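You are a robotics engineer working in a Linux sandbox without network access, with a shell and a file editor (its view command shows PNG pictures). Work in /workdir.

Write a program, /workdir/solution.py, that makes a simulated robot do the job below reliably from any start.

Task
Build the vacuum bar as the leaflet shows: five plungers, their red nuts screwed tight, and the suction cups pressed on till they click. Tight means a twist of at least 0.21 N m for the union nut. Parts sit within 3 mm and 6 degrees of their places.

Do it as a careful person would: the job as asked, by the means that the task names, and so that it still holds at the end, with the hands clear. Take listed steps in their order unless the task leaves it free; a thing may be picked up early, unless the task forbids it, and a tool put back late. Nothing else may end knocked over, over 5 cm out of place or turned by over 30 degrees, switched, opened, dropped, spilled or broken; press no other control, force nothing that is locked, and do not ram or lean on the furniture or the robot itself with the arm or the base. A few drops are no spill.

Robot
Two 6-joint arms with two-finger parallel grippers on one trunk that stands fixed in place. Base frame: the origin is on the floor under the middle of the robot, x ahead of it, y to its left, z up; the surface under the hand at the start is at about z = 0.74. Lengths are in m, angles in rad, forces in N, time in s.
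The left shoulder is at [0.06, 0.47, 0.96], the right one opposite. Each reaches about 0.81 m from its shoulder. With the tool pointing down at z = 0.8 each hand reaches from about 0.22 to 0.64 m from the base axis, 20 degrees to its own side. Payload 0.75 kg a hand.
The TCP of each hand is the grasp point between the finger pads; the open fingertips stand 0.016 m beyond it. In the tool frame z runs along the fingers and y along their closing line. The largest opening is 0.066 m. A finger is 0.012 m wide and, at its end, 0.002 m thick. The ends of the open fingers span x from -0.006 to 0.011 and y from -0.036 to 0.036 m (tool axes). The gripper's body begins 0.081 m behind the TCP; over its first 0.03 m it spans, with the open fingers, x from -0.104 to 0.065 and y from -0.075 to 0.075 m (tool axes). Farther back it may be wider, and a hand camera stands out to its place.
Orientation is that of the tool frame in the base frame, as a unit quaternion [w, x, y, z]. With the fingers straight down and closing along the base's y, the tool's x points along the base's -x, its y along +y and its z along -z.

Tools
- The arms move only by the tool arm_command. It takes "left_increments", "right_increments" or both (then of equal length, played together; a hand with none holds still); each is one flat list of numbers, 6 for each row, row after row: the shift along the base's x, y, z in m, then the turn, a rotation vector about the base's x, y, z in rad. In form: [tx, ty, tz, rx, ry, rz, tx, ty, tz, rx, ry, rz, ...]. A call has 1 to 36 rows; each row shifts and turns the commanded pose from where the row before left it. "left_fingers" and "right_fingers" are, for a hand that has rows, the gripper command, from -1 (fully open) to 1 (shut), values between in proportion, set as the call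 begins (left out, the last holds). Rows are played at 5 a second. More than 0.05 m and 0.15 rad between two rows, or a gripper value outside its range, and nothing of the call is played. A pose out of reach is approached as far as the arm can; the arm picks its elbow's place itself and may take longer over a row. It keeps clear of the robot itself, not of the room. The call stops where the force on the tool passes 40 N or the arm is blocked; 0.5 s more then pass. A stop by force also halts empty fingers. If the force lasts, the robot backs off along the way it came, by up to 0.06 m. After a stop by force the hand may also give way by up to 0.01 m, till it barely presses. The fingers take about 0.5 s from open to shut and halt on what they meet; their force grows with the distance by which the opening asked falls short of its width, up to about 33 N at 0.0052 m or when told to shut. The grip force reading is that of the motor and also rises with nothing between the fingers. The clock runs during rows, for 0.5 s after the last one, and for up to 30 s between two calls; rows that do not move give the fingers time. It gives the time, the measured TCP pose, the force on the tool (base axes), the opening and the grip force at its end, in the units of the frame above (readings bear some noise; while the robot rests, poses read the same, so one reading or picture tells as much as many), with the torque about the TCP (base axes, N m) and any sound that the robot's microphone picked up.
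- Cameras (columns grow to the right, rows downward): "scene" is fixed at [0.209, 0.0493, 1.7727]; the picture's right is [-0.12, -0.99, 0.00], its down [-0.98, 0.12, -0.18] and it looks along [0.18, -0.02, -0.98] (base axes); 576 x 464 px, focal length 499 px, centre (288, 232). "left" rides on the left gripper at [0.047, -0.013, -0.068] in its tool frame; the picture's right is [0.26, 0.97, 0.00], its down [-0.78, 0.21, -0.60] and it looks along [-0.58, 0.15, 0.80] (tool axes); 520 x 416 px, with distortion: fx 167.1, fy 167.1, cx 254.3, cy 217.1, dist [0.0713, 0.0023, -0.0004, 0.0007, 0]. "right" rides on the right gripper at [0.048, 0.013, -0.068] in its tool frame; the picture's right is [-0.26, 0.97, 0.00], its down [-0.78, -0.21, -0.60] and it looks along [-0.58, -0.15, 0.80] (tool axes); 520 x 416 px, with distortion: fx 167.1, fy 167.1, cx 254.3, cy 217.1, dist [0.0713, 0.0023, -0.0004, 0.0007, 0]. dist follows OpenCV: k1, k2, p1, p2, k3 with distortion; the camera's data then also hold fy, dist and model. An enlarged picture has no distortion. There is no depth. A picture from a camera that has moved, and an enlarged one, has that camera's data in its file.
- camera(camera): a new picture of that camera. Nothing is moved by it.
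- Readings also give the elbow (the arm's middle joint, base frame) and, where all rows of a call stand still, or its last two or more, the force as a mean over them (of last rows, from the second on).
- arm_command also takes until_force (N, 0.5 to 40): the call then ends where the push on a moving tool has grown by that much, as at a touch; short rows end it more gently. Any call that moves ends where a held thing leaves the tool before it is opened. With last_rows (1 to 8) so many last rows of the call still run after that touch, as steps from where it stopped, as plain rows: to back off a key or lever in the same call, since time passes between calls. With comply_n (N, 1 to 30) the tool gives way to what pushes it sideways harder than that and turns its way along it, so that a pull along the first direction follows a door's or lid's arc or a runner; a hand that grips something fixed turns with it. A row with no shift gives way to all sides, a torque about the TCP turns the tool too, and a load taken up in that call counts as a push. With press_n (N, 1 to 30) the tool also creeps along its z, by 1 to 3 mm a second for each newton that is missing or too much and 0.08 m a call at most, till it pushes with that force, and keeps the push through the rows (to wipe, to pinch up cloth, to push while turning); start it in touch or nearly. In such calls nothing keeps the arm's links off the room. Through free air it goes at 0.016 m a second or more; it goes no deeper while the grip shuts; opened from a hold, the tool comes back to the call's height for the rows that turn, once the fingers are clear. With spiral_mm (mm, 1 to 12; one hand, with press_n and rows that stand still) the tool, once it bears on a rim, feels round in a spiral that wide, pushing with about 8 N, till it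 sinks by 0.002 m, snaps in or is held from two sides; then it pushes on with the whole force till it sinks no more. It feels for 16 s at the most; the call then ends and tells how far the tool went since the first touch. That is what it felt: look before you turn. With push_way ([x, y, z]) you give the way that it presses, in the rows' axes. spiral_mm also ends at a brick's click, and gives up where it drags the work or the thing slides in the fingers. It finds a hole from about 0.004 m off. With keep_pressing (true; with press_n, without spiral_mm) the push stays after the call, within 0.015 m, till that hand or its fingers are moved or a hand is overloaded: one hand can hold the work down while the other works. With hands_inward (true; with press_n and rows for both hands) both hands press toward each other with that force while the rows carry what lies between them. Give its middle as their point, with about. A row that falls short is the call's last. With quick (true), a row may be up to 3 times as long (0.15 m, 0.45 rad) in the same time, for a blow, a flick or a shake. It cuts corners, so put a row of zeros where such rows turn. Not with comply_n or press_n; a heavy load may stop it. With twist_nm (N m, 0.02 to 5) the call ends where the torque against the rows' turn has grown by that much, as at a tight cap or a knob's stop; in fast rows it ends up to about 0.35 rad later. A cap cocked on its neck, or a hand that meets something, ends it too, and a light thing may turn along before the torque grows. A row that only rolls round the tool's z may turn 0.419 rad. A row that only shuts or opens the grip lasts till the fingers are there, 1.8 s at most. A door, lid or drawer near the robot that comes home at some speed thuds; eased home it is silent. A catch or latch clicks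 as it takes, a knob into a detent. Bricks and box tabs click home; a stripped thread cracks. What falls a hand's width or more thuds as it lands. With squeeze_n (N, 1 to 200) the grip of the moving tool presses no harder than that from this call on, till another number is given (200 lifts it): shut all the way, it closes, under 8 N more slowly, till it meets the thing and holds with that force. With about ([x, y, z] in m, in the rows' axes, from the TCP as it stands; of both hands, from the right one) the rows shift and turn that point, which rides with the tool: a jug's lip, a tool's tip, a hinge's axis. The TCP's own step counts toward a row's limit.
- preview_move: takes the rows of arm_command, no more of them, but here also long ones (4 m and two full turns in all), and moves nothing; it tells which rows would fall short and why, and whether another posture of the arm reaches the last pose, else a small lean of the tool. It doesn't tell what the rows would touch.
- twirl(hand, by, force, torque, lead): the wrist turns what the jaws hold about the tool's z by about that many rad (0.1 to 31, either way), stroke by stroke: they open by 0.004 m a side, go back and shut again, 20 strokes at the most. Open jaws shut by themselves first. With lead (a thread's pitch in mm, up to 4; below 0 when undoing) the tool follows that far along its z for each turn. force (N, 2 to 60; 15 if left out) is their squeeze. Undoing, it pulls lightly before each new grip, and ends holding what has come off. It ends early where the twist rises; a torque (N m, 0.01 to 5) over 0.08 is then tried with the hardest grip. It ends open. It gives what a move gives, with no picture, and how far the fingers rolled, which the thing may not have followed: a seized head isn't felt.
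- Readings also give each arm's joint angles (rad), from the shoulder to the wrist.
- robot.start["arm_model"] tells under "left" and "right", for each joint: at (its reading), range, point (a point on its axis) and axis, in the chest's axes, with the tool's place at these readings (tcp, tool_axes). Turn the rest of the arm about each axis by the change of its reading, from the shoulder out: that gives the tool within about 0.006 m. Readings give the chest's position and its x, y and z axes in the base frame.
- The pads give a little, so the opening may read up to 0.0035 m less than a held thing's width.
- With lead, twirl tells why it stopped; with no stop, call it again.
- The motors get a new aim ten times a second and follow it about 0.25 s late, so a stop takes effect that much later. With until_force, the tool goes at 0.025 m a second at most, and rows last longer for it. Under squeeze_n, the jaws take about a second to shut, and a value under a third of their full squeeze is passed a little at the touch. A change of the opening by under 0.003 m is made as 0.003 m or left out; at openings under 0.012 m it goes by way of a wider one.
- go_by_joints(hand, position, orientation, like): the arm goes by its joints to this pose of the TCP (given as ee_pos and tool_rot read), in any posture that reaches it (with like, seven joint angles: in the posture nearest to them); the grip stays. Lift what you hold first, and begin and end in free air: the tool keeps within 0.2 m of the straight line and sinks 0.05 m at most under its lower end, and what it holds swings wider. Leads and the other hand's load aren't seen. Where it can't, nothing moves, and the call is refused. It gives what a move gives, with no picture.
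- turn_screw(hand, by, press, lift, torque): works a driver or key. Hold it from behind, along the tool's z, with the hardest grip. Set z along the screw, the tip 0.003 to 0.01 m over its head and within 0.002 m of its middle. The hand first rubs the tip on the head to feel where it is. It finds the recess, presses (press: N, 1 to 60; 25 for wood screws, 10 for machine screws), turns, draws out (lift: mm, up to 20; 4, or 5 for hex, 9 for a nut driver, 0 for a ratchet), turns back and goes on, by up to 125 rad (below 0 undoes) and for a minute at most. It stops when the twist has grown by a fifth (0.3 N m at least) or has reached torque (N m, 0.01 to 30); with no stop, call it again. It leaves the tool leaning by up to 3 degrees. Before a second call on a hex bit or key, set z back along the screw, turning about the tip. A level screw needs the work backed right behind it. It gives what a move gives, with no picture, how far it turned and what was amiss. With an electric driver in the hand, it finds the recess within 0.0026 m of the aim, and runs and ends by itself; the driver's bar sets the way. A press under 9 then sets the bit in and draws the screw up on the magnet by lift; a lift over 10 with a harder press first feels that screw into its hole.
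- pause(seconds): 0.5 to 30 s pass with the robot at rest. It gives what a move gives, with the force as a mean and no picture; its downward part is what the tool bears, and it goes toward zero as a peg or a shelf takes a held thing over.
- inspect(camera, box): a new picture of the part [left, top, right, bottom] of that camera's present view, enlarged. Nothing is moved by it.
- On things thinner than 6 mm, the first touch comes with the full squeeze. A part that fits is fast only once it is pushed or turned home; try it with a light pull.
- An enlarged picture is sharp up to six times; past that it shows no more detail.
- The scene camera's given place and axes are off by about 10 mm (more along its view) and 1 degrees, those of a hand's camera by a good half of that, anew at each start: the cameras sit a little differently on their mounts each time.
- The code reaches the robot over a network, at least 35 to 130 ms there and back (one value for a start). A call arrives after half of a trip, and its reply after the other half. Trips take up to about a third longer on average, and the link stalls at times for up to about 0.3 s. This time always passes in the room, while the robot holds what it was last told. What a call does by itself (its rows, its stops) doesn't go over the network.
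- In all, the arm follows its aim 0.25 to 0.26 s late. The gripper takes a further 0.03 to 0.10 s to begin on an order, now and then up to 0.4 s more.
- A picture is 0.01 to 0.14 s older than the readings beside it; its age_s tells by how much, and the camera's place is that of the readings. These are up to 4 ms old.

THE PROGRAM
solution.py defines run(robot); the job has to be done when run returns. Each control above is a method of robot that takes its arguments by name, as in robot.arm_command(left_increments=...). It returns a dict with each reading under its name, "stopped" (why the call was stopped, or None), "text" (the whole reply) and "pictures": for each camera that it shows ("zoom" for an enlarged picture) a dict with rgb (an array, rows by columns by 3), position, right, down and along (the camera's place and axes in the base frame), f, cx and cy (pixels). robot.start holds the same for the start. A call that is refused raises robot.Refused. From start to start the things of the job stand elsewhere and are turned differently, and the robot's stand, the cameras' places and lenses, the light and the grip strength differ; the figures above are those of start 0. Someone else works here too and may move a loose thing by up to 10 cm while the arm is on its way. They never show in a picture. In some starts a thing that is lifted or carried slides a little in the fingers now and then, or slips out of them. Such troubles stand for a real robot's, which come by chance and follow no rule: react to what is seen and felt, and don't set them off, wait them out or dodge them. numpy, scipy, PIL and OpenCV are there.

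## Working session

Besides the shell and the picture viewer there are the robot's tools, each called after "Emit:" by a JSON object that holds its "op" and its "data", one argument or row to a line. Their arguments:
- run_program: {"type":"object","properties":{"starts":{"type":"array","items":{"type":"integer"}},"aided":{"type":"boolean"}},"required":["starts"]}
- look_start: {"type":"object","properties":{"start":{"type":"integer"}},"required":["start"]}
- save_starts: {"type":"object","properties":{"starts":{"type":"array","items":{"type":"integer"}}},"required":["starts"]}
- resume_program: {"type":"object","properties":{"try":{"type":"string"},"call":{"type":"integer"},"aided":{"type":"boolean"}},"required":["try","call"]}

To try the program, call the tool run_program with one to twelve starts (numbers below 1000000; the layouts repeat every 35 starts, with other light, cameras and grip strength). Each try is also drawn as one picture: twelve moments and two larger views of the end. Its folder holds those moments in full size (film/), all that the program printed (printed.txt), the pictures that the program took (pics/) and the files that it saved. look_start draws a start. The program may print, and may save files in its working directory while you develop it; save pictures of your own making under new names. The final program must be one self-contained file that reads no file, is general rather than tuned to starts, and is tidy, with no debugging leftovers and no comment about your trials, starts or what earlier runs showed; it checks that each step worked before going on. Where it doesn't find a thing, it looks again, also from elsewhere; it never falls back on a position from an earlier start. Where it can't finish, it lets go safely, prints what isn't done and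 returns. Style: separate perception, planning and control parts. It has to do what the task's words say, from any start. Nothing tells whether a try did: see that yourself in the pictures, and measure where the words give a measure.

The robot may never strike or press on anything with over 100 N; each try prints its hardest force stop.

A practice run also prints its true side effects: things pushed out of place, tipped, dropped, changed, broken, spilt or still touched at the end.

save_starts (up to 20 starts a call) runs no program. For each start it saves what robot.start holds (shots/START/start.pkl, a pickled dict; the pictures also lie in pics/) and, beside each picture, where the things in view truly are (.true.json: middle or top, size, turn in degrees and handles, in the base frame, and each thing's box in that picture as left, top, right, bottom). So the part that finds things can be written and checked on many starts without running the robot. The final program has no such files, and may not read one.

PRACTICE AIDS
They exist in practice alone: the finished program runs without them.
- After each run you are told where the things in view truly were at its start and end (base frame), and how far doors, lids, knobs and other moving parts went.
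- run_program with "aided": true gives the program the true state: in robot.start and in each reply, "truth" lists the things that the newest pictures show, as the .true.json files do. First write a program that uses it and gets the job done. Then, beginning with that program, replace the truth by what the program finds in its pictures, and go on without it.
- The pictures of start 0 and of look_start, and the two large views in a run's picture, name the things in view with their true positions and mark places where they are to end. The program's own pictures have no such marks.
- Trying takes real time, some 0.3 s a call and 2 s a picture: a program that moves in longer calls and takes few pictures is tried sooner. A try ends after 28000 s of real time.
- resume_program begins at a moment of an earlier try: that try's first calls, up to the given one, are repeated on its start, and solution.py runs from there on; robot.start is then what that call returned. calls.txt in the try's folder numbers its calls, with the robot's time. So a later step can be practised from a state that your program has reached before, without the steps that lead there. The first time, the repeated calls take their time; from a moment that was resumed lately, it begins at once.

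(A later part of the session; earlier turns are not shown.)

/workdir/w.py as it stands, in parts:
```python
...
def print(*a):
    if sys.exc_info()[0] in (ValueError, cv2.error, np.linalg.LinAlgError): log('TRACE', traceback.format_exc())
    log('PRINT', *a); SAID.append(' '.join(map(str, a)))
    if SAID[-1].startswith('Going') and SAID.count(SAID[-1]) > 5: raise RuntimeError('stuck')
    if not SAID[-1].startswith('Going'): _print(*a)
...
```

Emit:
{"op": "run_program", "data": {
  "starts": [32,33,34,55,56,57,58,59,60,61,62,63]
}}

```text
start 32: the program ran to its end; ended at 1176 s after 803 calls; force stops 0; side effects: none; picture: runs/029_start32/film.png
truly, at the start (base frame, m): vacuum bar middle [0.473, -0.08, 0.773], turned -95.0 degrees; spring plunger middle [0.316, -0.077, 0.769], turned 130.0 degrees; spring plunger middle [0.289, 0.06, 0.769], turned 127.0 degrees; spring plunger middle [0.699, 0.174, 0.769], turned -148.0 degrees; spring plunger middle [0.697, 0.241, 0.769], turned -144.0 degrees; spring plunger middle [0.643, 0.022, 0.769], turned -34.0 degrees; union nut middle [0.617, -0.114, 0.747], turned 29.0 degrees; suction cup middle [0.62, -0.394, 0.752], turned -1.0 degrees; union nut middle [0.391, -0.387, 0.747], turned 151.0 degrees; suction cup middle [0.357, -0.241, 0.752], turned -142.0 degrees; union nut middle [0.304, 0.189, 0.747], turned -77.0 degrees; suction cup middle [0.612, -0.342, 0.752], turned -7.0 degrees; union nut middle [0.452, -0.305, 0.747], turned -30.0 degrees; suction cup middle [0.627, -0.273, 0.752], turned 35.0 degrees; union nut middle [0.37, -0.327, 0.747], turned 80.0 degrees; suction cup middle [0.362, -0.16, 0.752], turned -11.0 degrees
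truly, at the end (base frame, m): vacuum bar middle [0.468, -0.081, 0.773], turned -94.0 degrees; spring plunger middle [0.458, -0.221, 0.819], turned 114.0 degrees; spring plunger middle [0.463, -0.151, 0.819], turned 99.0 degrees; union nut middle [0.473, -0.011, 0.807], turned -30.0 degrees; suction cup middle [0.469, -0.081, 0.852], turned 33.0 degrees; union nut middle [0.468, -0.081, 0.807], turned -111.0 degrees; suction cup middle [0.458, -0.221, 0.853], turned -152.0 degrees; union nut middle [0.478, 0.058, 0.807], turned 171.0 degrees; suction cup middle [0.473, -0.011, 0.853], turned 77.0 degrees; union nut middle [0.458, -0.221, 0.807], turned 60.0 degrees; suction cup middle [0.478, 0.058, 0.852], turned 107.0 degrees; union nut middle [0.463, -0.151, 0.807], turned 74.0 degrees; suction cup middle [0.463, -0.151, 0.853], turned -26.0 degrees
The nut on socket 4 is tight; the twist read up to 0.46 N m.
Going on after: a nut isn't where it was
The nut on socket 3 is tight; the twist read up to 0.64 N m.
The nut on socket 5 is tight; the twist read up to 0.51 N m.
The nut on socket 2 is tight; the twist read up to 0.54 N m.
The nut on socket 1 is tight; the twist read up to 0.51 N m.
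Done: all plungers are in, their nuts tight and their cups on.

start 33: the program ran to its end; ended at 1400 s after 968 calls; force stops 0; side effects: none; picture: runs/029_start33/film.png
truly, at the start (base frame, m): vacuum bar middle [0.512, -0.004, 0.773], turned 108.0 degrees; spring plunger middle [0.298, 0.195, 0.769], turned -134.0 degrees; spring plunger middle [0.361, 0.283, 0.769], turned -100.0 degrees; spring plunger middle [0.33, 0.02, 0.769], turned -162.0 degrees; spring plunger middle [0.298, 0.131, 0.769], turned -99.0 degrees; spring plunger middle [0.608, 0.342, 0.748], turned -166.0 degrees; union nut middle [0.339, 0.332, 0.747], turned -65.0 degrees; suction cup middle [0.335, -0.265, 0.752], turned -149.0 degrees; union nut middle [0.418, -0.234, 0.747], turned 59.0 degrees; suction cup middle [0.407, -0.318, 0.752], turned 45.0 degrees; union nut middle [0.375, 0.113, 0.747], turned 157.0 degrees; suction cup middle [0.306, -0.342, 0.752], turned 74.0 degrees; union nut middle [0.308, -0.124, 0.747], turned 159.0 degrees; suction cup middle [0.506, -0.369, 0.752], turned -176.0 degrees; union nut middle [0.311, -0.185, 0.747], turned -130.0 degrees; suction cup middle [0.582, -0.254, 0.752], turned 131.0 degrees
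truly, at the end (base frame, m): vacuum bar middle [0.509, -0.004, 0.773], turned 108.0 degrees; spring plunger middle [0.487, 0.063, 0.819], turned -178.0 degrees; spring plunger middle [0.465, 0.129, 0.819], turned -115.0 degrees; spring plunger middle [0.553, -0.136, 0.819], turned 173.0 degrees; spring plunger middle [0.531, -0.07, 0.819], turned -129.0 degrees; spring plunger middle [0.509, -0.003, 0.819], turned 82.0 degrees; union nut middle [0.465, 0.129, 0.807], turned -104.0 degrees; suction cup middle [0.553, -0.136, 0.852], turned -85.0 degrees; union nut middle [0.531, -0.07, 0.807], turned 93.0 degrees; suction cup middle [0.531, -0.07, 0.853], turned 123.0 degrees; union nut middle [0.487, 0.063, 0.807], turned 97.0 degrees; suction cup middle [0.465, 0.129, 0.853], turned 95.0 degrees; union nut middle [0.509, -0.004, 0.807], turned 138.0 degrees; suction cup middle [0.509, -0.004, 0.853], turned -85.0 degrees; union nut middle [0.553, -0.137, 0.807], turned -104.0 degrees; suction cup middle [0.487, 0.063, 0.852], turned 115.0 degrees
The nut on socket 3 is tight; the twist read up to 0.43 N m.
The nut on socket 2 is tight; the twist read up to 0.37 N m.
The nut on socket 1 is tight; the twist read up to 0.51 N m.
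The nut on socket 4 is tight; the twist read up to 0.53 N m.
The nut on socket 5 is tight; the twist read up to 0.44 N m.
Done: all plungers are in, their nuts tight and their cups on.

start 34: the program ran to its end; ended at 1039 s after 715 calls; force stops 0; side effects: none; picture: runs/029_start34/film.png
truly, at the start (base frame, m): vacuum bar middle [0.438, 0.078, 0.773], turned -90.0 degrees; spring plunger middle [0.438, 0.428, 0.769], turned 133.0 degrees; spring plunger middle [0.338, 0.251, 0.769], turned -78.0 degrees; spring plunger middle [0.595, 0.169, 0.769], turned -65.0 degrees; spring plunger middle [0.583, 0.332, 0.769], turned 21.0 degrees; spring plunger middle [0.272, 0.323, 0.769], turned 82.0 degrees; union nut middle [0.343, 0.198, 0.747], turned 110.0 degrees; suction cup middle [0.27, 0.133, 0.752], turned 5.0 degrees; union nut middle [0.585, 0.005, 0.747], turned -49.0 degrees; suction cup middle [0.278, -0.11, 0.752], turned 162.0 degrees; union nut middle [0.352, -0.062, 0.747], turned 128.0 degrees; suction cup middle [0.418, -0.178, 0.752], turned 138.0 degrees; union nut middle [0.266, 0.274, 0.747], turned -95.0 degrees; suction cup middle [0.479, -0.142, 0.752], turned 143.0 degrees; union nut middle [0.334, -0.2, 0.747], turned 91.0 degrees; suction cup middle [0.553, -0.163, 0.752], turned -35.0 degrees
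truly, at the end (base frame, m): vacuum bar middle [0.435, 0.08, 0.773], turned -90.0 degrees; spring plunger middle [0.435, 0.08, 0.819], turned 98.0 degrees; spring plunger middle [0.435, -0.059, 0.819], turned -108.0 degrees; spring plunger middle [0.435, 0.01, 0.819], turned -25.0 degrees; spring plunger middle [0.436, 0.221, 0.819], turned 71.0 degrees; union nut middle [0.435, 0.08, 0.807], turned 158.0 degrees; suction cup middle [0.436, 0.221, 0.853], turned 39.0 degrees; union nut middle [0.435, 0.01, 0.807], turned -31.0 degrees; suction cup middle [0.436, 0.15, 0.852], turned -174.0 degrees; union nut middle [0.435, 0.15, 0.807], turned 108.0 degrees; suction cup middle [0.435, -0.059, 0.853], turned -171.0 degrees; union nut middle [0.435, 0.22, 0.807], turned -116.0 degrees; suction cup middle [0.435, 0.01, 0.852], turned 123.0 degrees; union nut middle [0.435, -0.06, 0.807], turned 103.0 degrees; suction cup middle [0.436, 0.08, 0.853], turned -46.0 degrees; plunger holder middle [0.418, 0.353, 0.748], turned -90.0 degrees
The nut on socket 1 is tight; the twist read up to 0.40 N m.
The nut on socket 3 is tight; the twist read up to 0.46 N m.
The nut on socket 4 is tight; the twist read up to 0.50 N m.
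The nut on socket 5 is tight; the twist read up to 0.44 N m.
The nut on socket 2 is tight; the twist read up to 0.46 N m.
Done: all plungers are in, their nuts tight and their cups on.

start 55: the program ran to its end; ended at 1005 s after 686 calls; force stops 0; side effects: none; picture: runs/029_start55/film.png
truly, at the start (base frame, m): vacuum bar middle [0.429, 0.026, 0.773], turned -90.0 degrees; spring plunger middle [0.572, 0.223, 0.769], turned 97.0 degrees; spring plunger middle [0.579, 0.051, 0.769], turned -36.0 degrees; spring plunger middle [0.285, 0.004, 0.769], turned -37.0 degrees; spring plunger middle [0.523, -0.03, 0.769], turned -149.0 degrees; spring plunger middle [0.516, 0.009, 0.769], turned -87.0 degrees; union nut middle [0.522, 0.314, 0.747], turned -138.0 degrees; suction cup middle [0.554, -0.33, 0.752], turned -101.0 degrees; union nut middle [0.239, -0.005, 0.747], turned 5.0 degrees; suction cup middle [0.579, -0.197, 0.752], turned 28.0 degrees; union nut middle [0.481, -0.197, 0.747], turned -114.0 degrees; suction cup middle [0.513, -0.089, 0.752], turned 62.0 degrees; union nut middle [0.312, 0.083, 0.747], turned 153.0 degrees; suction cup middle [0.287, -0.291, 0.752], turned -136.0 degrees; union nut middle [0.294, -0.129, 0.747], turned -109.0 degrees; suction cup middle [0.434, -0.306, 0.752], turned -49.0 degrees
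truly, at the end (base frame, m): vacuum bar middle [0.426, 0.026, 0.773], turned -89.0 degrees; spring plunger middle [0.425, 0.166, 0.819], turned 93.0 degrees; spring plunger middle [0.428, -0.114, 0.819], turned -53.0 degrees; spring plunger middle [0.426, 0.026, 0.819], turned -159.0 degrees; spring plunger middle [0.426, 0.096, 0.819], turned -97.0 degrees; union nut middle [0.425, 0.166, 0.807], turned -92.0 degrees; suction cup middle [0.426, 0.026, 0.853], turned -30.0 degrees; union nut middle [0.425, 0.096, 0.807], turned -63.0 degrees; suction cup middle [0.426, 0.096, 0.853], turned 98.0 degrees; union nut middle [0.427, -0.044, 0.807], turned -102.0 degrees; suction cup middle [0.426, -0.044, 0.852], turned 90.0 degrees; union nut middle [0.426, 0.026, 0.807], turned 86.0 degrees; suction cup middle [0.425, 0.166, 0.852], turned -72.0 degrees; union nut middle [0.428, -0.114, 0.807], turned -147.0 degrees; suction cup middle [0.428, -0.114, 0.852], turned -35.0 degrees; plunger holder middle [0.418, 0.253, 0.748], turned -90.0 degrees
The nut on socket 3 is tight; the twist read up to 0.52 N m.
The nut on socket 2 is tight; the twist read up to 0.46 N m.
The nut on socket 1 is tight; the twist read up to 0.47 N m.
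The nut on socket 5 is tight; the twist read up to 0.43 N m.
The nut on socket 4 is tight; the twist read up to 0.54 N m.
Done: all plungers are in, their nuts tight and their cups on.

start 56: the program ran to its end; ended at 1438 s after 993 calls; force stops 0; side effects: none; picture: runs/029_start56/film.png
truly, at the start (base frame, m): vacuum bar middle [0.531, -0.099, 0.773], turned -90.0 degrees; spring plunger middle [0.434, 0.178, 0.769], turned 63.0 degrees; spring plunger middle [0.352, 0.282, 0.769], turned -107.0 degrees; spring plunger middle [0.345, 0.244, 0.769], turned 69.0 degrees; spring plunger middle [0.5, 0.144, 0.748], turned 6.0 degrees; spring plunger middle [0.451, 0.05, 0.769], turned -18.0 degrees; union nut middle [0.392, 0.052, 0.747], turned -177.0 degrees; suction cup middle [0.669, -0.344, 0.752], turned 101.0 degrees; union nut middle [0.344, 0.078, 0.747], turned 84.0 degrees; suction cup middle [0.644, -0.209, 0.752], turned 91.0 degrees; union nut middle [0.386, -0.055, 0.747], turned 167.0 degrees; suction cup middle [0.617, -0.071, 0.752], turned 102.0 degrees; union nut middle [0.309, 0.165, 0.747], turned -14.0 degrees; suction cup middle [0.298, -0.068, 0.752], turned -103.0 degrees; union nut middle [0.629, 0.065, 0.747], turned 54.0 degrees; suction cup middle [0.314, -0.157, 0.752], turned 138.0 degrees
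truly, at the end (base frame, m): vacuum bar middle [0.528, -0.098, 0.773], turned -90.0 degrees; spring plunger middle [0.527, -0.028, 0.819], turned 106.0 degrees; spring plunger middle [0.528, -0.238, 0.819], turned -169.0 degrees; spring plunger middle [0.527, 0.041, 0.819], turned 126.0 degrees; spring plunger middle [0.528, -0.168, 0.819], turned 140.0 degrees; spring plunger middle [0.528, -0.098, 0.819], turned -29.0 degrees; union nut middle [0.528, -0.168, 0.807], turned 172.0 degrees; suction cup middle [0.528, -0.098, 0.853], turned 134.0 degrees; union nut middle [0.528, -0.098, 0.807], turned 4.0 degrees; suction cup middle [0.528, -0.028, 0.853], turned 110.0 degrees; union nut middle [0.528, -0.238, 0.807], turned 127.0 degrees; suction cup middle [0.527, 0.041, 0.853], turned -122.0 degrees; union nut middle [0.527, 0.042, 0.807], turned 48.0 degrees; suction cup middle [0.528, -0.168, 0.852], turned -173.0 degrees; union nut middle [0.527, -0.028, 0.807], turned -2.0 degrees; suction cup middle [0.528, -0.238, 0.853], turned 103.0 degrees
The nut on socket 5 is tight; the twist read up to 0.40 N m.
The nut on socket 3 is tight; the twist read up to 0.52 N m.
Going on after: a nut isn't where it was
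The nut on socket 2 is tight; the twist read up to 0.46 N m.
The nut on socket 1 is tight; the twist read up to 0.52 N m.
The nut on socket 4 is tight; the twist read up to 0.48 N m.
Done: all plungers are in, their nuts tight and their cups on.

start 57: the program ran to its end; ended at 1298 s after 902 calls; force stops 0; side effects: none; picture: runs/029_start57/film.png
truly, at the start (base frame, m): vacuum bar middle [0.53, 0.084, 0.773], turned -88.0 degrees; spring plunger middle [0.734, 0.304, 0.769], turned -174.0 degrees; spring plunger middle [0.514, 0.302, 0.769], turned -131.0 degrees; spring plunger middle [0.373, 0.137, 0.769], turned 134.0 degrees; spring plunger middle [0.394, 0.417, 0.769], turned 86.0 degrees; spring plunger middle [0.421, 0.102, 0.769], turned -9.0 degrees; union nut middle [0.711, 0.24, 0.747], turned 178.0 degrees; suction cup middle [0.405, 0.003, 0.752], turned -134.0 degrees; union nut middle [0.43, -0.063, 0.747], turned -5.0 degrees; suction cup middle [0.553, -0.146, 0.752], turned -164.0 degrees; union nut middle [0.366, -0.222, 0.747], turned -3.0 degrees; suction cup middle [0.566, -0.206, 0.752], turned -169.0 degrees; union nut middle [0.622, 0.16, 0.747], turned -81.0 degrees; suction cup middle [0.347, -0.038, 0.752], turned 64.0 degrees; union nut middle [0.455, -0.136, 0.747], turned 34.0 degrees; suction cup middle [0.479, -0.246, 0.752], turned 47.0 degrees
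truly, at the end (base frame, m): vacuum bar middle [0.528, 0.084, 0.773], turned -88.0 degrees; spring plunger middle [0.53, 0.014, 0.819], turned 163.0 degrees; spring plunger middle [0.528, 0.084, 0.819], turned -121.0 degrees; spring plunger middle [0.524, 0.224, 0.819], turned 75.0 degrees; spring plunger middle [0.532, -0.055, 0.819], turned -34.0 degrees; union nut middle [0.528, 0.084, 0.807], turned 95.0 degrees; suction cup middle [0.525, 0.155, 0.852], turned -119.0 degrees; union nut middle [0.525, 0.154, 0.807], turned -7.0 degrees; suction cup middle [0.53, 0.014, 0.853], turned 165.0 degrees; union nut middle [0.532, -0.055, 0.807], turned 28.0 degrees; suction cup middle [0.524, 0.224, 0.853], turned -114.0 degrees; union nut middle [0.523, 0.224, 0.807], turned -120.0 degrees; suction cup middle [0.528, 0.084, 0.852], turned 89.0 degrees; union nut middle [0.53, 0.015, 0.807], turned 53.0 degrees; suction cup middle [0.532, -0.055, 0.853], turned 107.0 degrees; plunger holder middle [0.518, 0.353, 0.748], turned -90.0 degrees
The nut on socket 2 is tight; the twist read up to 0.35 N m.
The nut on socket 1 is tight; the twist read up to 0.50 N m.
Going on after: a nut isn't where it was
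The nut on socket 4 is tight; the twist read up to 0.43 N m.
The nut on socket 3 is tight; the twist read up to 0.45 N m.
The nut on socket 5 is tight; the twist read up to 0.48 N m.
Done: all plungers are in, their nuts tight and their cups on.

start 58: the program ran to its end; ended at 1107 s after 774 calls; force stops 0; side effects: none; picture: runs/029_start58/film.png
truly, at the start (base frame, m): vacuum bar middle [0.463, 0.081, 0.773], turned -94.0 degrees; spring plunger middle [0.28, 0.303, 0.769], turned -179.0 degrees; spring plunger middle [0.568, 0.161, 0.769], turned -63.0 degrees; spring plunger middle [0.315, 0.264, 0.769], turned 155.0 degrees; spring plunger middle [0.333, 0.223, 0.769], turned 109.0 degrees; spring plunger middle [0.44, 0.4, 0.769], turned 78.0 degrees; union nut middle [0.297, 0.101, 0.747], turned -156.0 degrees; suction cup middle [0.532, -0.238, 0.752], turned 6.0 degrees; union nut middle [0.262, 0.251, 0.747], turned -77.0 degrees; suction cup middle [0.405, -0.252, 0.752], turned -121.0 degrees; union nut middle [0.362, 0.121, 0.747], turned 137.0 degrees; suction cup middle [0.604, -0.235, 0.752], turned -172.0 degrees; union nut middle [0.327, 0.018, 0.747], turned 175.0 degrees; suction cup middle [0.339, -0.086, 0.752], turned -3.0 degrees; union nut middle [0.502, -0.161, 0.747], turned -2.0 degrees; suction cup middle [0.346, -0.23, 0.752], turned -46.0 degrees
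truly, at the end (base frame, m): vacuum bar middle [0.461, 0.081, 0.773], turned -94.0 degrees; spring plunger middle [0.462, 0.081, 0.819], turned -126.0 degrees; spring plunger middle [0.452, -0.059, 0.819], turned -65.0 degrees; spring plunger middle [0.466, 0.151, 0.819], turned 162.0 degrees; spring plunger middle [0.471, 0.221, 0.819], turned 129.0 degrees; spring plunger middle [0.457, 0.011, 0.819], turned -8.0 degrees; union nut middle [0.466, 0.151, 0.807], turned -165.0 degrees; suction cup middle [0.457, 0.011, 0.854], turned 7.0 degrees; union nut middle [0.471, 0.221, 0.807], turned -69.0 degrees; suction cup middle [0.452, -0.059, 0.852], turned -66.0 degrees; union nut middle [0.461, 0.081, 0.807], turned 116.0 degrees; suction cup middle [0.461, 0.081, 0.853], turned -178.0 degrees; union nut middle [0.457, 0.011, 0.807], turned 172.0 degrees; suction cup middle [0.471, 0.221, 0.852], turned 26.0 degrees; union nut middle [0.452, -0.059, 0.807], turned -20.0 degrees; suction cup middle [0.467, 0.151, 0.853], turned 9.0 degrees
The nut on socket 2 is tight; the twist read up to 0.39 N m.
The nut on socket 3 is tight; the twist read up to 0.47 N m.
The nut on socket 1 is tight; the twist read up to 0.52 N m.
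The nut on socket 4 is tight; the twist read up to 0.43 N m.
The nut on socket 5 is tight; the twist read up to 0.59 N m.
Done: all plungers are in, their nuts tight and their cups on.

start 59: the program ran to its end; ended at 1173 s after 800 calls; force stops 0; side effects: none; picture: runs/029_start59/film.png
truly, at the start (base frame, m): vacuum bar middle [0.485, 0.019, 0.773], turned -87.0 degrees; spring plunger middle [0.587, 0.034, 0.769], turned 61.0 degrees; spring plunger middle [0.712, 0.301, 0.769], turned 58.0 degrees; spring plunger middle [0.309, 0.191, 0.769], turned 34.0 degrees; spring plunger middle [0.644, -0.037, 0.769], turned -40.0 degrees; spring plunger middle [0.302, 0.301, 0.769], turned -78.0 degrees; union nut middle [0.293, 0.051, 0.747], turned -57.0 degrees; suction cup middle [0.356, -0.081, 0.752], turned 57.0 degrees; union nut middle [0.349, -0.28, 0.747], turned -92.0 degrees; suction cup middle [0.523, -0.259, 0.752], turned -45.0 degrees; union nut middle [0.365, 0.063, 0.747], turned -15.0 degrees; suction cup middle [0.623, -0.349, 0.752], turned 6.0 degrees; union nut middle [0.425, -0.258, 0.747], turned -66.0 degrees; suction cup middle [0.345, -0.151, 0.752], turned -125.0 degrees; union nut middle [0.63, -0.156, 0.747], turned 171.0 degrees; suction cup middle [0.607, -0.247, 0.752], turned 64.0 degrees
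truly, at the end (base frame, m): vacuum bar middle [0.482, 0.019, 0.773], turned -88.0 degrees; spring plunger middle [0.485, -0.051, 0.819], turned 64.0 degrees; spring plunger middle [0.482, 0.019, 0.819], turned 26.0 degrees; spring plunger middle [0.479, 0.089, 0.819], turned 17.0 degrees; spring plunger middle [0.488, -0.121, 0.819], turned 49.0 degrees; spring plunger middle [0.476, 0.159, 0.819], turned -84.0 degrees; union nut middle [0.476, 0.159, 0.807], turned -81.0 degrees; suction cup middle [0.476, 0.159, 0.852], turned 88.0 degrees; union nut middle [0.488, -0.121, 0.807], turned -85.0 degrees; suction cup middle [0.488, -0.121, 0.853], turned 3.0 degrees; union nut middle [0.479, 0.089, 0.807], turned -21.0 degrees; suction cup middle [0.485, -0.051, 0.852], turned 50.0 degrees; union nut middle [0.485, -0.051, 0.807], turned -135.0 degrees; suction cup middle [0.479, 0.089, 0.852], turned -90.0 degrees; union nut middle [0.482, 0.019, 0.807], turned 169.0 degrees; suction cup middle [0.482, 0.019, 0.853], turned 94.0 degrees
The nut on socket 2 is tight; the twist read up to 0.46 N m.
The nut on socket 3 is tight; the twist read up to 0.35 N m.
Going on after: a nut isn't where it was
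The nut on socket 5 is tight; the twist read up to 0.48 N m.
The nut on socket 1 is tight; the twist read up to 0.48 N m.
The nut on socket 4 is tight; the twist read up to 0.45 N m.
Done: all plungers are in, their nuts tight and their cups on.

start 60: the program ran to its end; ended at 919 s after 673 calls; force stops 0; side effects: none; picture: runs/029_start60/film.png
truly, at the start (base frame, m): vacuum bar middle [0.446, 0.102, 0.773], turned -90.0 degrees; spring plunger middle [0.556, 0.391, 0.769], turned 110.0 degrees; spring plunger middle [0.534, 0.094, 0.769], turned 177.0 degrees; spring plunger middle [0.329, 0.215, 0.769], turned 167.0 degrees; spring plunger middle [0.538, 0.174, 0.769], turned 161.0 degrees; spring plunger middle [0.357, 0.322, 0.769], turned 160.0 degrees; union nut middle [0.277, 0.129, 0.747], turned -47.0 degrees; suction cup middle [0.571, -0.003, 0.752], turned -123.0 degrees; union nut middle [0.462, 0.322, 0.747], turned 156.0 degrees; suction cup middle [0.296, 0.071, 0.752], turned 118.0 degrees; union nut middle [0.536, 0.222, 0.747], turned -21.0 degrees; suction cup middle [0.319, -0.067, 0.752], turned -38.0 degrees; union nut middle [0.323, -0.129, 0.747], turned -3.0 degrees; suction cup middle [0.401, -0.17, 0.752], turned -35.0 degrees; union nut middle [0.259, 0.291, 0.747], turned -63.0 degrees; suction cup middle [0.362, 0.117, 0.752], turned -162.0 degrees
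truly, at the end (base frame, m): vacuum bar middle [0.444, 0.104, 0.773], turned -92.0 degrees; spring plunger middle [0.449, 0.243, 0.819], turned 93.0 degrees; spring plunger middle [0.44, -0.037, 0.819], turned 158.0 degrees; spring plunger middle [0.446, 0.173, 0.819], turned 165.0 degrees; spring plunger middle [0.442, 0.034, 0.819], turned 126.0 degrees; spring plunger middle [0.444, 0.104, 0.819], turned 134.0 degrees; union nut middle [0.444, 0.104, 0.807], turned -45.0 degrees; suction cup middle [0.442, 0.034, 0.853], turned -112.0 degrees; union nut middle [0.442, 0.034, 0.807], turned -180.0 degrees; suction cup middle [0.444, 0.103, 0.853], turned 123.0 degrees; union nut middle [0.446, 0.173, 0.807], turned -77.0 degrees; suction cup middle [0.449, 0.243, 0.853], turned -4.0 degrees; union nut middle [0.439, -0.036, 0.807], turned -28.0 degrees; suction cup middle [0.44, -0.036, 0.853], turned -7.0 degrees; union nut middle [0.448, 0.243, 0.807], turned -79.0 degrees; suction cup middle [0.446, 0.173, 0.852], turned -126.0 degrees
The nut on socket 1 is tight; the twist read up to 0.49 N m.
The nut on socket 2 is tight; the twist read up to 0.47 N m.
The nut on socket 4 is tight; the twist read up to 0.51 N m.
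The nut on socket 3 is tight; the twist read up to 0.47 N m.
The nut on socket 5 is tight; the twist read up to 0.43 N m.
Done: all plungers are in, their nuts tight and their cups on.

start 61: the program ran to its end; ended at 984 s after 693 calls; force stops 0; side effects: none; picture: runs/029_start61/film.png
truly, at the start (base frame, m): vacuum bar middle [0.427, 0.095, 0.773], turned -87.0 degrees; spring plunger middle [0.335, 0.175, 0.769], turned -168.0 degrees; spring plunger middle [0.606, 0.341, 0.769], turned -150.0 degrees; spring plunger middle [0.512, 0.244, 0.769], turned 62.0 degrees; spring plunger middle [0.395, 0.342, 0.769], turned 129.0 degrees; spring plunger middle [0.539, 0.343, 0.769], turned 44.0 degrees; union nut middle [0.262, 0.28, 0.747], turned 10.0 degrees; suction cup middle [0.598, -0.109, 0.752], turned 57.0 degrees; union nut middle [0.34, 0.324, 0.747], turned 63.0 degrees; suction cup middle [0.481, -0.152, 0.752], turned -93.0 degrees; union nut middle [0.372, -0.166, 0.747], turned 151.0 degrees; suction cup middle [0.34, -0.001, 0.752], turned 0.0 degrees; union nut middle [0.242, 0.004, 0.747], turned -165.0 degrees; suction cup middle [0.333, 0.055, 0.752], turned -142.0 degrees; union nut middle [0.566, 0.144, 0.747], turned -13.0 degrees; suction cup middle [0.587, 0.089, 0.752], turned -95.0 degrees
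truly, at the end (base frame, m): vacuum bar middle [0.424, 0.098, 0.773], turned -88.0 degrees; spring plunger middle [0.424, 0.098, 0.819], turned 35.0 degrees; spring plunger middle [0.426, 0.028, 0.819], turned -8.0 degrees; union nut middle [0.422, 0.168, 0.807], turned -25.0 degrees; suction cup middle [0.426, 0.028, 0.853], turned 73.0 degrees; union nut middle [0.42, 0.238, 0.807], turned 8.0 degrees; suction cup middle [0.427, -0.041, 0.852], turned -73.0 degrees; union nut middle [0.427, -0.042, 0.807], turned 141.0 degrees; suction cup middle [0.422, 0.168, 0.852], turned 120.0 degrees; union nut middle [0.424, 0.098, 0.807], turned 167.0 degrees; suction cup middle [0.42, 0.238, 0.852], turned -112.0 degrees; union nut middle [0.425, 0.028, 0.807], turned -42.0 degrees; suction cup middle [0.424, 0.098, 0.852], turned -99.0 degrees; plunger holder middle [0.418, 0.403, 0.748], turned -90.0 degrees
The nut on socket 2 is tight; the twist read up to 0.47 N m.
The nut on socket 1 is tight; the twist read up to 0.42 N m.
The nut on socket 3 is tight; the twist read up to 0.48 N m.
The nut on socket 5 is tight; the twist read up to 0.59 N m.
The nut on socket 4 is tight; the twist read up to 0.67 N m.
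Done: all plungers are in, their nuts tight and their cups on.

start 62: the program ran to its end; ended at 1398 s after 944 calls; force stops 0; side effects: none; picture: runs/029_start62/film.png
truly, at the start (base frame, m): vacuum bar middle [0.527, 0.042, 0.773], turned -91.0 degrees; spring plunger middle [0.682, 0.339, 0.769], turned 99.0 degrees; spring plunger middle [0.659, 0.055, 0.769], turned -108.0 degrees; spring plunger middle [0.351, 0.11, 0.769], turned -52.0 degrees; spring plunger middle [0.424, 0.004, 0.769], turned -130.0 degrees; spring plunger middle [0.692, 0.27, 0.769], turned -119.0 degrees; union nut middle [0.357, 0.202, 0.747], turned 8.0 degrees; suction cup middle [0.476, -0.291, 0.752], turned 6.0 degrees; union nut middle [0.415, -0.059, 0.747], turned 1.0 degrees; suction cup middle [0.354, -0.045, 0.752], turned -16.0 degrees; union nut middle [0.344, 0.264, 0.747], turned -35.0 degrees; suction cup middle [0.619, -0.084, 0.752], turned -54.0 degrees; union nut middle [0.543, -0.205, 0.747], turned 144.0 degrees; suction cup middle [0.719, -0.274, 0.752], turned -69.0 degrees; union nut middle [0.408, 0.078, 0.747], turned -35.0 degrees; suction cup middle [0.356, -0.195, 0.752], turned 44.0 degrees
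truly, at the end (base frame, m): vacuum bar middle [0.523, 0.043, 0.773], turned -90.0 degrees; spring plunger middle [0.523, 0.113, 0.819], turned 74.0 degrees; spring plunger middle [0.523, -0.026, 0.819], turned -138.0 degrees; spring plunger middle [0.522, -0.097, 0.819], turned -143.0 degrees; spring plunger middle [0.523, 0.043, 0.819], turned -148.0 degrees; union nut middle [0.523, 0.113, 0.807], turned -73.0 degrees; suction cup middle [0.523, -0.026, 0.853], turned -24.0 degrees; union nut middle [0.523, 0.043, 0.807], turned -40.0 degrees; suction cup middle [0.523, 0.183, 0.853], turned 4.0 degrees; union nut middle [0.523, 0.183, 0.807], turned -41.0 degrees; suction cup middle [0.523, 0.113, 0.853], turned -114.0 degrees; union nut middle [0.522, -0.097, 0.807], turned 128.0 degrees; suction cup middle [0.523, 0.043, 0.853], turned -20.0 degrees; union nut middle [0.522, -0.027, 0.807], turned -76.0 degrees; suction cup middle [0.522, -0.097, 0.852], turned -6.0 degrees; plunger holder middle [0.518, 0.303, 0.748], turned -90.0 degrees
The nut on socket 2 is tight; the twist read up to 0.35 N m.
The nut on socket 3 is tight; the twist read up to 0.47 N m.
The nut on socket 1 is tight; the twist read up to 0.44 N m.
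The nut on socket 4 is tight; the twist read up to 0.58 N m.
The nut on socket 5 is tight; the twist read up to 0.45 N m.
Done: all plungers are in, their nuts tight and their cups on.

start 63: the program ran to its end; ended at 1281 s after 836 calls; force stops 0; side effects: none; picture: runs/029_start63/film.png
truly, at the start (base frame, m): vacuum bar middle [0.503, -0.05, 0.773], turned -91.0 degrees; spring plunger middle [0.282, 0.165, 0.769], turned -81.0 degrees; spring plunger middle [0.363, 0.3, 0.769], turned -12.0 degrees; spring plunger middle [0.375, 0.253, 0.769], turned -13.0 degrees; spring plunger middle [0.579, 0.04, 0.769], turned -41.0 degrees; spring plunger middle [0.595, 0.124, 0.769], turned 44.0 degrees; union nut middle [0.353, 0.12, 0.747], turned 134.0 degrees; suction cup middle [0.354, -0.267, 0.752], turned -29.0 degrees; union nut middle [0.508, 0.266, 0.747], turned -1.0 degrees; suction cup middle [0.627, -0.145, 0.752], turned 54.0 degrees; union nut middle [0.408, -0.041, 0.747], turned 81.0 degrees; suction cup middle [0.472, -0.285, 0.752], turned -140.0 degrees; union nut middle [0.295, -0.278, 0.747], turned 50.0 degrees; suction cup middle [0.637, -0.09, 0.752], turned -100.0 degrees; union nut middle [0.365, -0.139, 0.747], turned -125.0 degrees; suction cup middle [0.525, -0.358, 0.752], turned -30.0 degrees
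truly, at the end (base frame, m): vacuum bar middle [0.499, -0.052, 0.773], turned -90.0 degrees; spring plunger middle [0.499, -0.121, 0.819], turned -113.0 degrees; spring plunger middle [0.499, -0.192, 0.819], turned -85.0 degrees; spring plunger middle [0.498, 0.088, 0.819], turned -59.0 degrees; spring plunger middle [0.499, -0.051, 0.819], turned -31.0 degrees; spring plunger middle [0.498, 0.019, 0.819], turned 25.0 degrees; union nut middle [0.498, 0.018, 0.807], turned 39.0 degrees; suction cup middle [0.499, -0.192, 0.852], turned -22.0 degrees; union nut middle [0.498, 0.088, 0.807], turned 24.0 degrees; suction cup middle [0.498, 0.018, 0.853], turned 77.0 degrees; union nut middle [0.499, -0.052, 0.807], turned 39.0 degrees; suction cup middle [0.5, -0.121, 0.853], turned -140.0 degrees; union nut middle [0.5, -0.191, 0.807], turned 5.0 degrees; suction cup middle [0.498, 0.089, 0.853], turned -87.0 degrees; union nut middle [0.499, -0.121, 0.807], turned -153.0 degrees; suction cup middle [0.499, -0.051, 0.853], turned 34.0 degrees
The nut on socket 4 is tight; the twist read up to 0.49 N m.
The nut on socket 3 is tight; the twist read up to 0.44 N m.
The nut on socket 2 is tight; the twist read up to 0.43 N m.
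The nut on socket 1 is tight; the twist read up to 0.44 N m.
The nut on socket 5 is tight; the twist read up to 0.49 N m.
Done: all plungers are in, their nuts tight and their cups on.
```

View /workdir/runs/029_start32/film.png

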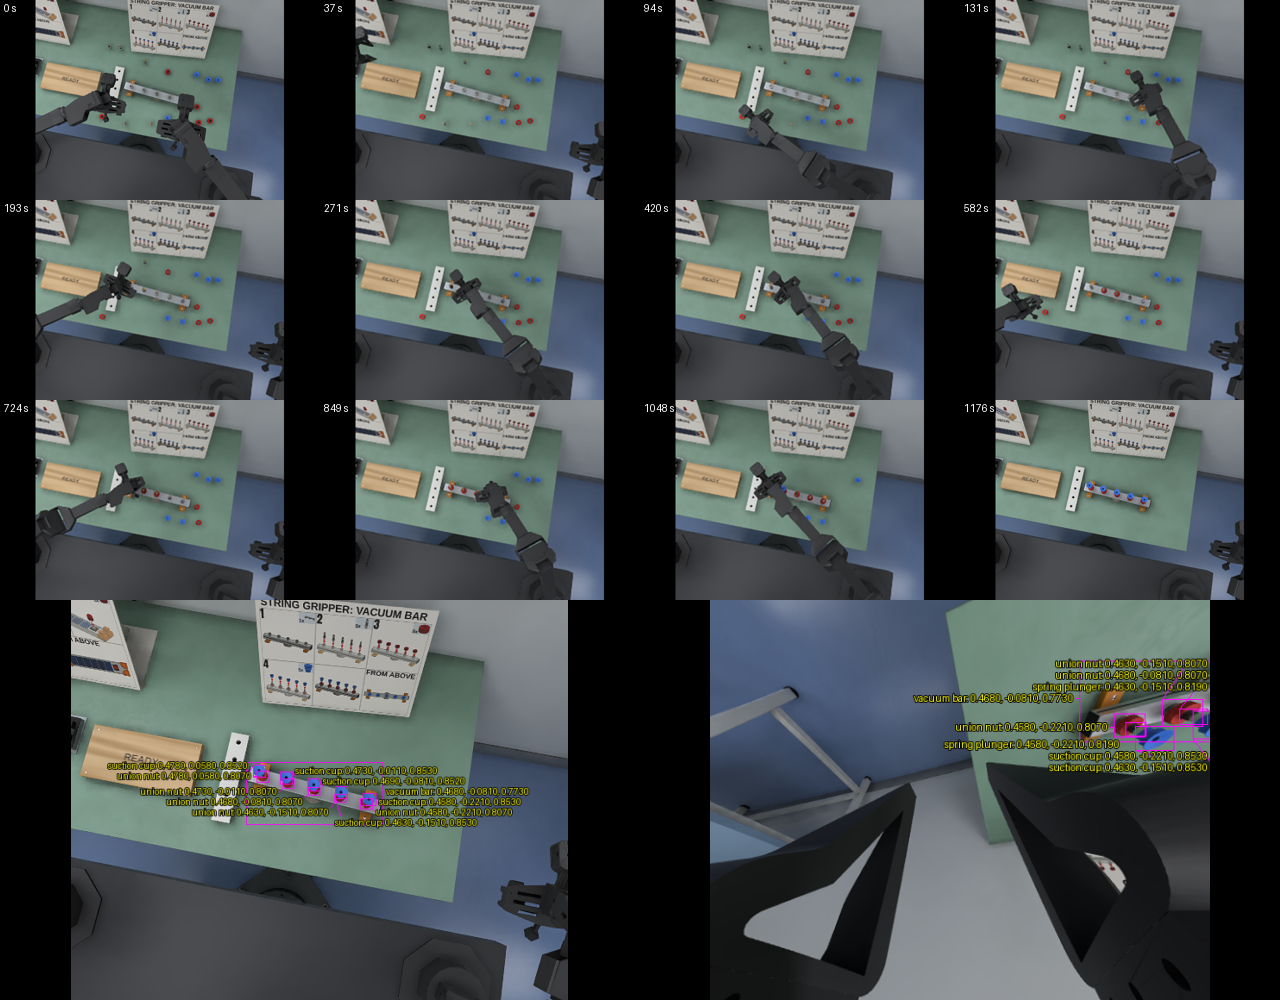

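```bash
cd /workdir; ls runs/029_start32 runs/029_start32/film; python3 -c "
from PIL import Image; print(Image.open('runs/029_start32/film.png').size)
import glob
for f in sorted(glob.glob('runs/029_start32/film/*')): print(f, Image.open(f).size if f.endswith(('png','jpg')) else '')"; cmp solution.py tmp/solution_v10.py && echo same; cat runs/029_start32/printed.txt; head -5 runs/029_start32/calls.txt | cut -c1-200
```

```text
runs/029_start32:
calls.txt
film
film.png
pics
printed.txt
solution.py

runs/029_start32/film:
00_0s.png
01_37s.png
02_94s.png
03_131s.png
04_193s.png
05_271s.png
06_420s.png
07_582s.png
08_724s.png
09_849s.png
10_1048s.png
11_1176s.png
(1280, 1000)
runs/029_start32/film/00_0s.png (640, 400)
runs/029_start32/film/01_37s.png (640, 400)
runs/029_start32/film/02_94s.png (640, 400)
runs/029_start32/film/03_131s.png (640, 400)
runs/029_start32/film/04_193s.png (640, 400)
runs/029_start32/film/05_271s.png (640, 400)
runs/029_start32/film/06_420s.png (640, 400)
runs/029_start32/film/07_582s.png (640, 400)
runs/029_start32/film/08_724s.png (640, 400)
runs/029_start32/film/09_849s.png (640, 400)
runs/029_start32/film/10_1048s.png (640, 400)
runs/029_start32/film/11_1176s.png (640, 400)
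same
The nut on socket 4 is tight; the twist read up to 0.46 N m.
Going on after: a nut isn't where it was
The nut on socket 3 is tight; the twist read up to 0.64 N m.
The nut on socket 5 is tight; the twist read up to 0.51 N m.
The nut on socket 2 is tight; the twist read up to 0.54 N m.
The nut on socket 1 is tight; the twist read up to 0.51 N m.
Done: all plungers are in, their nuts tight and their cups on.
1 4.7 s arm_command
2 6.7 s arm_command
3 8.2 s arm_command
4 8.3 s camera
5 8.4 s inspect
```

```bash
cd /workdir; cat > tmp/t65.py <<'E'
import glob,cv2,numpy as np
tiles=[]
for d in sorted(glob.glob('runs/029_start*')):
    f=sorted(glob.glob(d+'/film/*'))[-1]
    im=cv2.imread(f); hsv=cv2.cvtColor(im,cv2.COLOR_BGR2HSV)
    m=((hsv[...,0]>100)&(hsv[...,0]<125)&(hsv[...,1]>150)&(hsv[...,2]>90)); m[:120]=0; m[300:]=0; m[:,:200]=0; m[:,440:]=0
    ys,xs=np.nonzero(m); cx,cy=int(np.median(xs)),int(np.median(ys))
    t=cv2.resize(im[cy-50:cy+50,cx-100:cx+100],None,fx=2.4,fy=2.4,interpolation=cv2.INTER_CUBIC)
    cv2.putText(t,d[-2:],(5,22),0,0.8,(0,255,255),2); tiles.append(t)
cv2.imwrite('tmp/m.png',np.vstack([np.hstack(tiles[i:i+3]) for i in range(0,12,3)]))
E
python3 tmp/t65.py
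```

```text
(no output)
```

View /workdir/tmp/m.png

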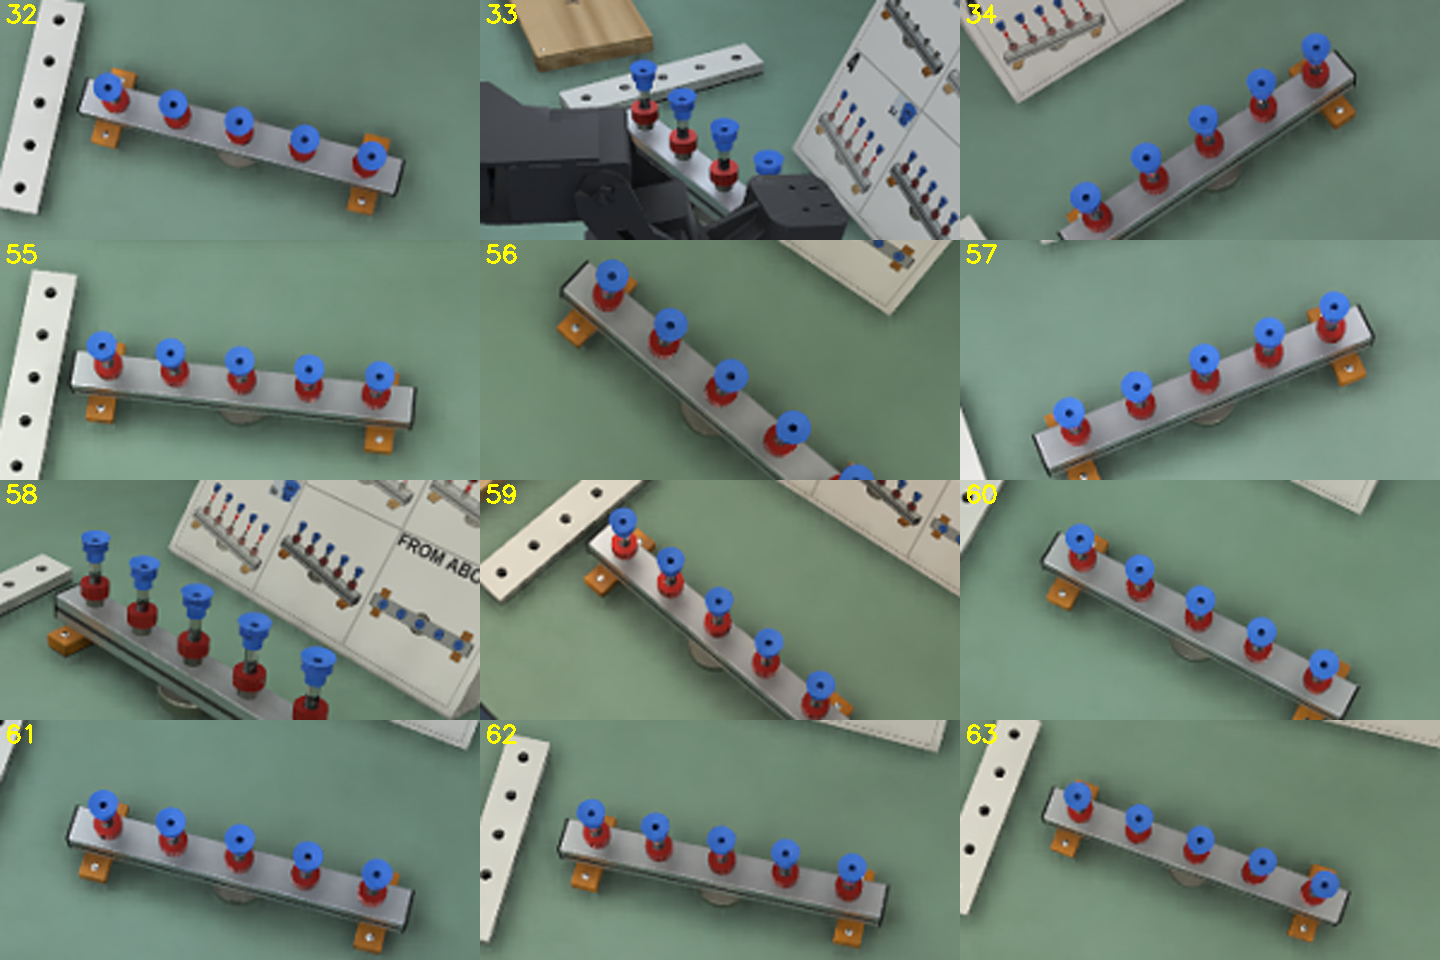

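```bash
cd /workdir; for s in 32 56 57 59; do ls runs/029_start$s/film | tr '\n' ' '; echo; done; cat > tmp/t66.py <<'E'
import glob,cv2,numpy as np
rows=[]
for s in (32,56,57,59):
    fs=sorted(glob.glob(f'runs/029_start{s}/film/*'))
    tiles=[]
    for f in fs[5:9]:
        im=cv2.imread(f)[60:340,120:520].copy()
        cv2.putText(im,f'{s} {f.split("_")[-1][:-4]}',(5,22),0,0.7,(0,255,255),2); tiles.append(im)
    rows.append(np.hstack(tiles))
cv2.imwrite('tmp/m.png',np.vstack(rows))
E
python3 tmp/t66.py
```

```text
00_0s.png 01_37s.png 02_94s.png 03_131s.png 04_193s.png 05_271s.png 06_420s.png 07_582s.png 08_724s.png 09_849s.png 10_1048s.png 11_1176s.png 
00_0s.png 01_36s.png 02_90s.png 03_137s.png 04_208s.png 05_345s.png 06_483s.png 07_746s.png 08_875s.png 09_1021s.png 10_1257s.png 11_1438s.png 
00_0s.png 01_37s.png 02_92s.png 03_133s.png 04_215s.png 05_305s.png 06_468s.png 07_644s.png 08_795s.png 09_930s.png 10_1146s.png 11_1298s.png 
00_0s.png 01_39s.png 02_93s.png 03_134s.png 04_190s.png 05_270s.png 06_421s.png 07_581s.png 08_718s.png 09_840s.png 10_1040s.png 11_1173s.png 
```

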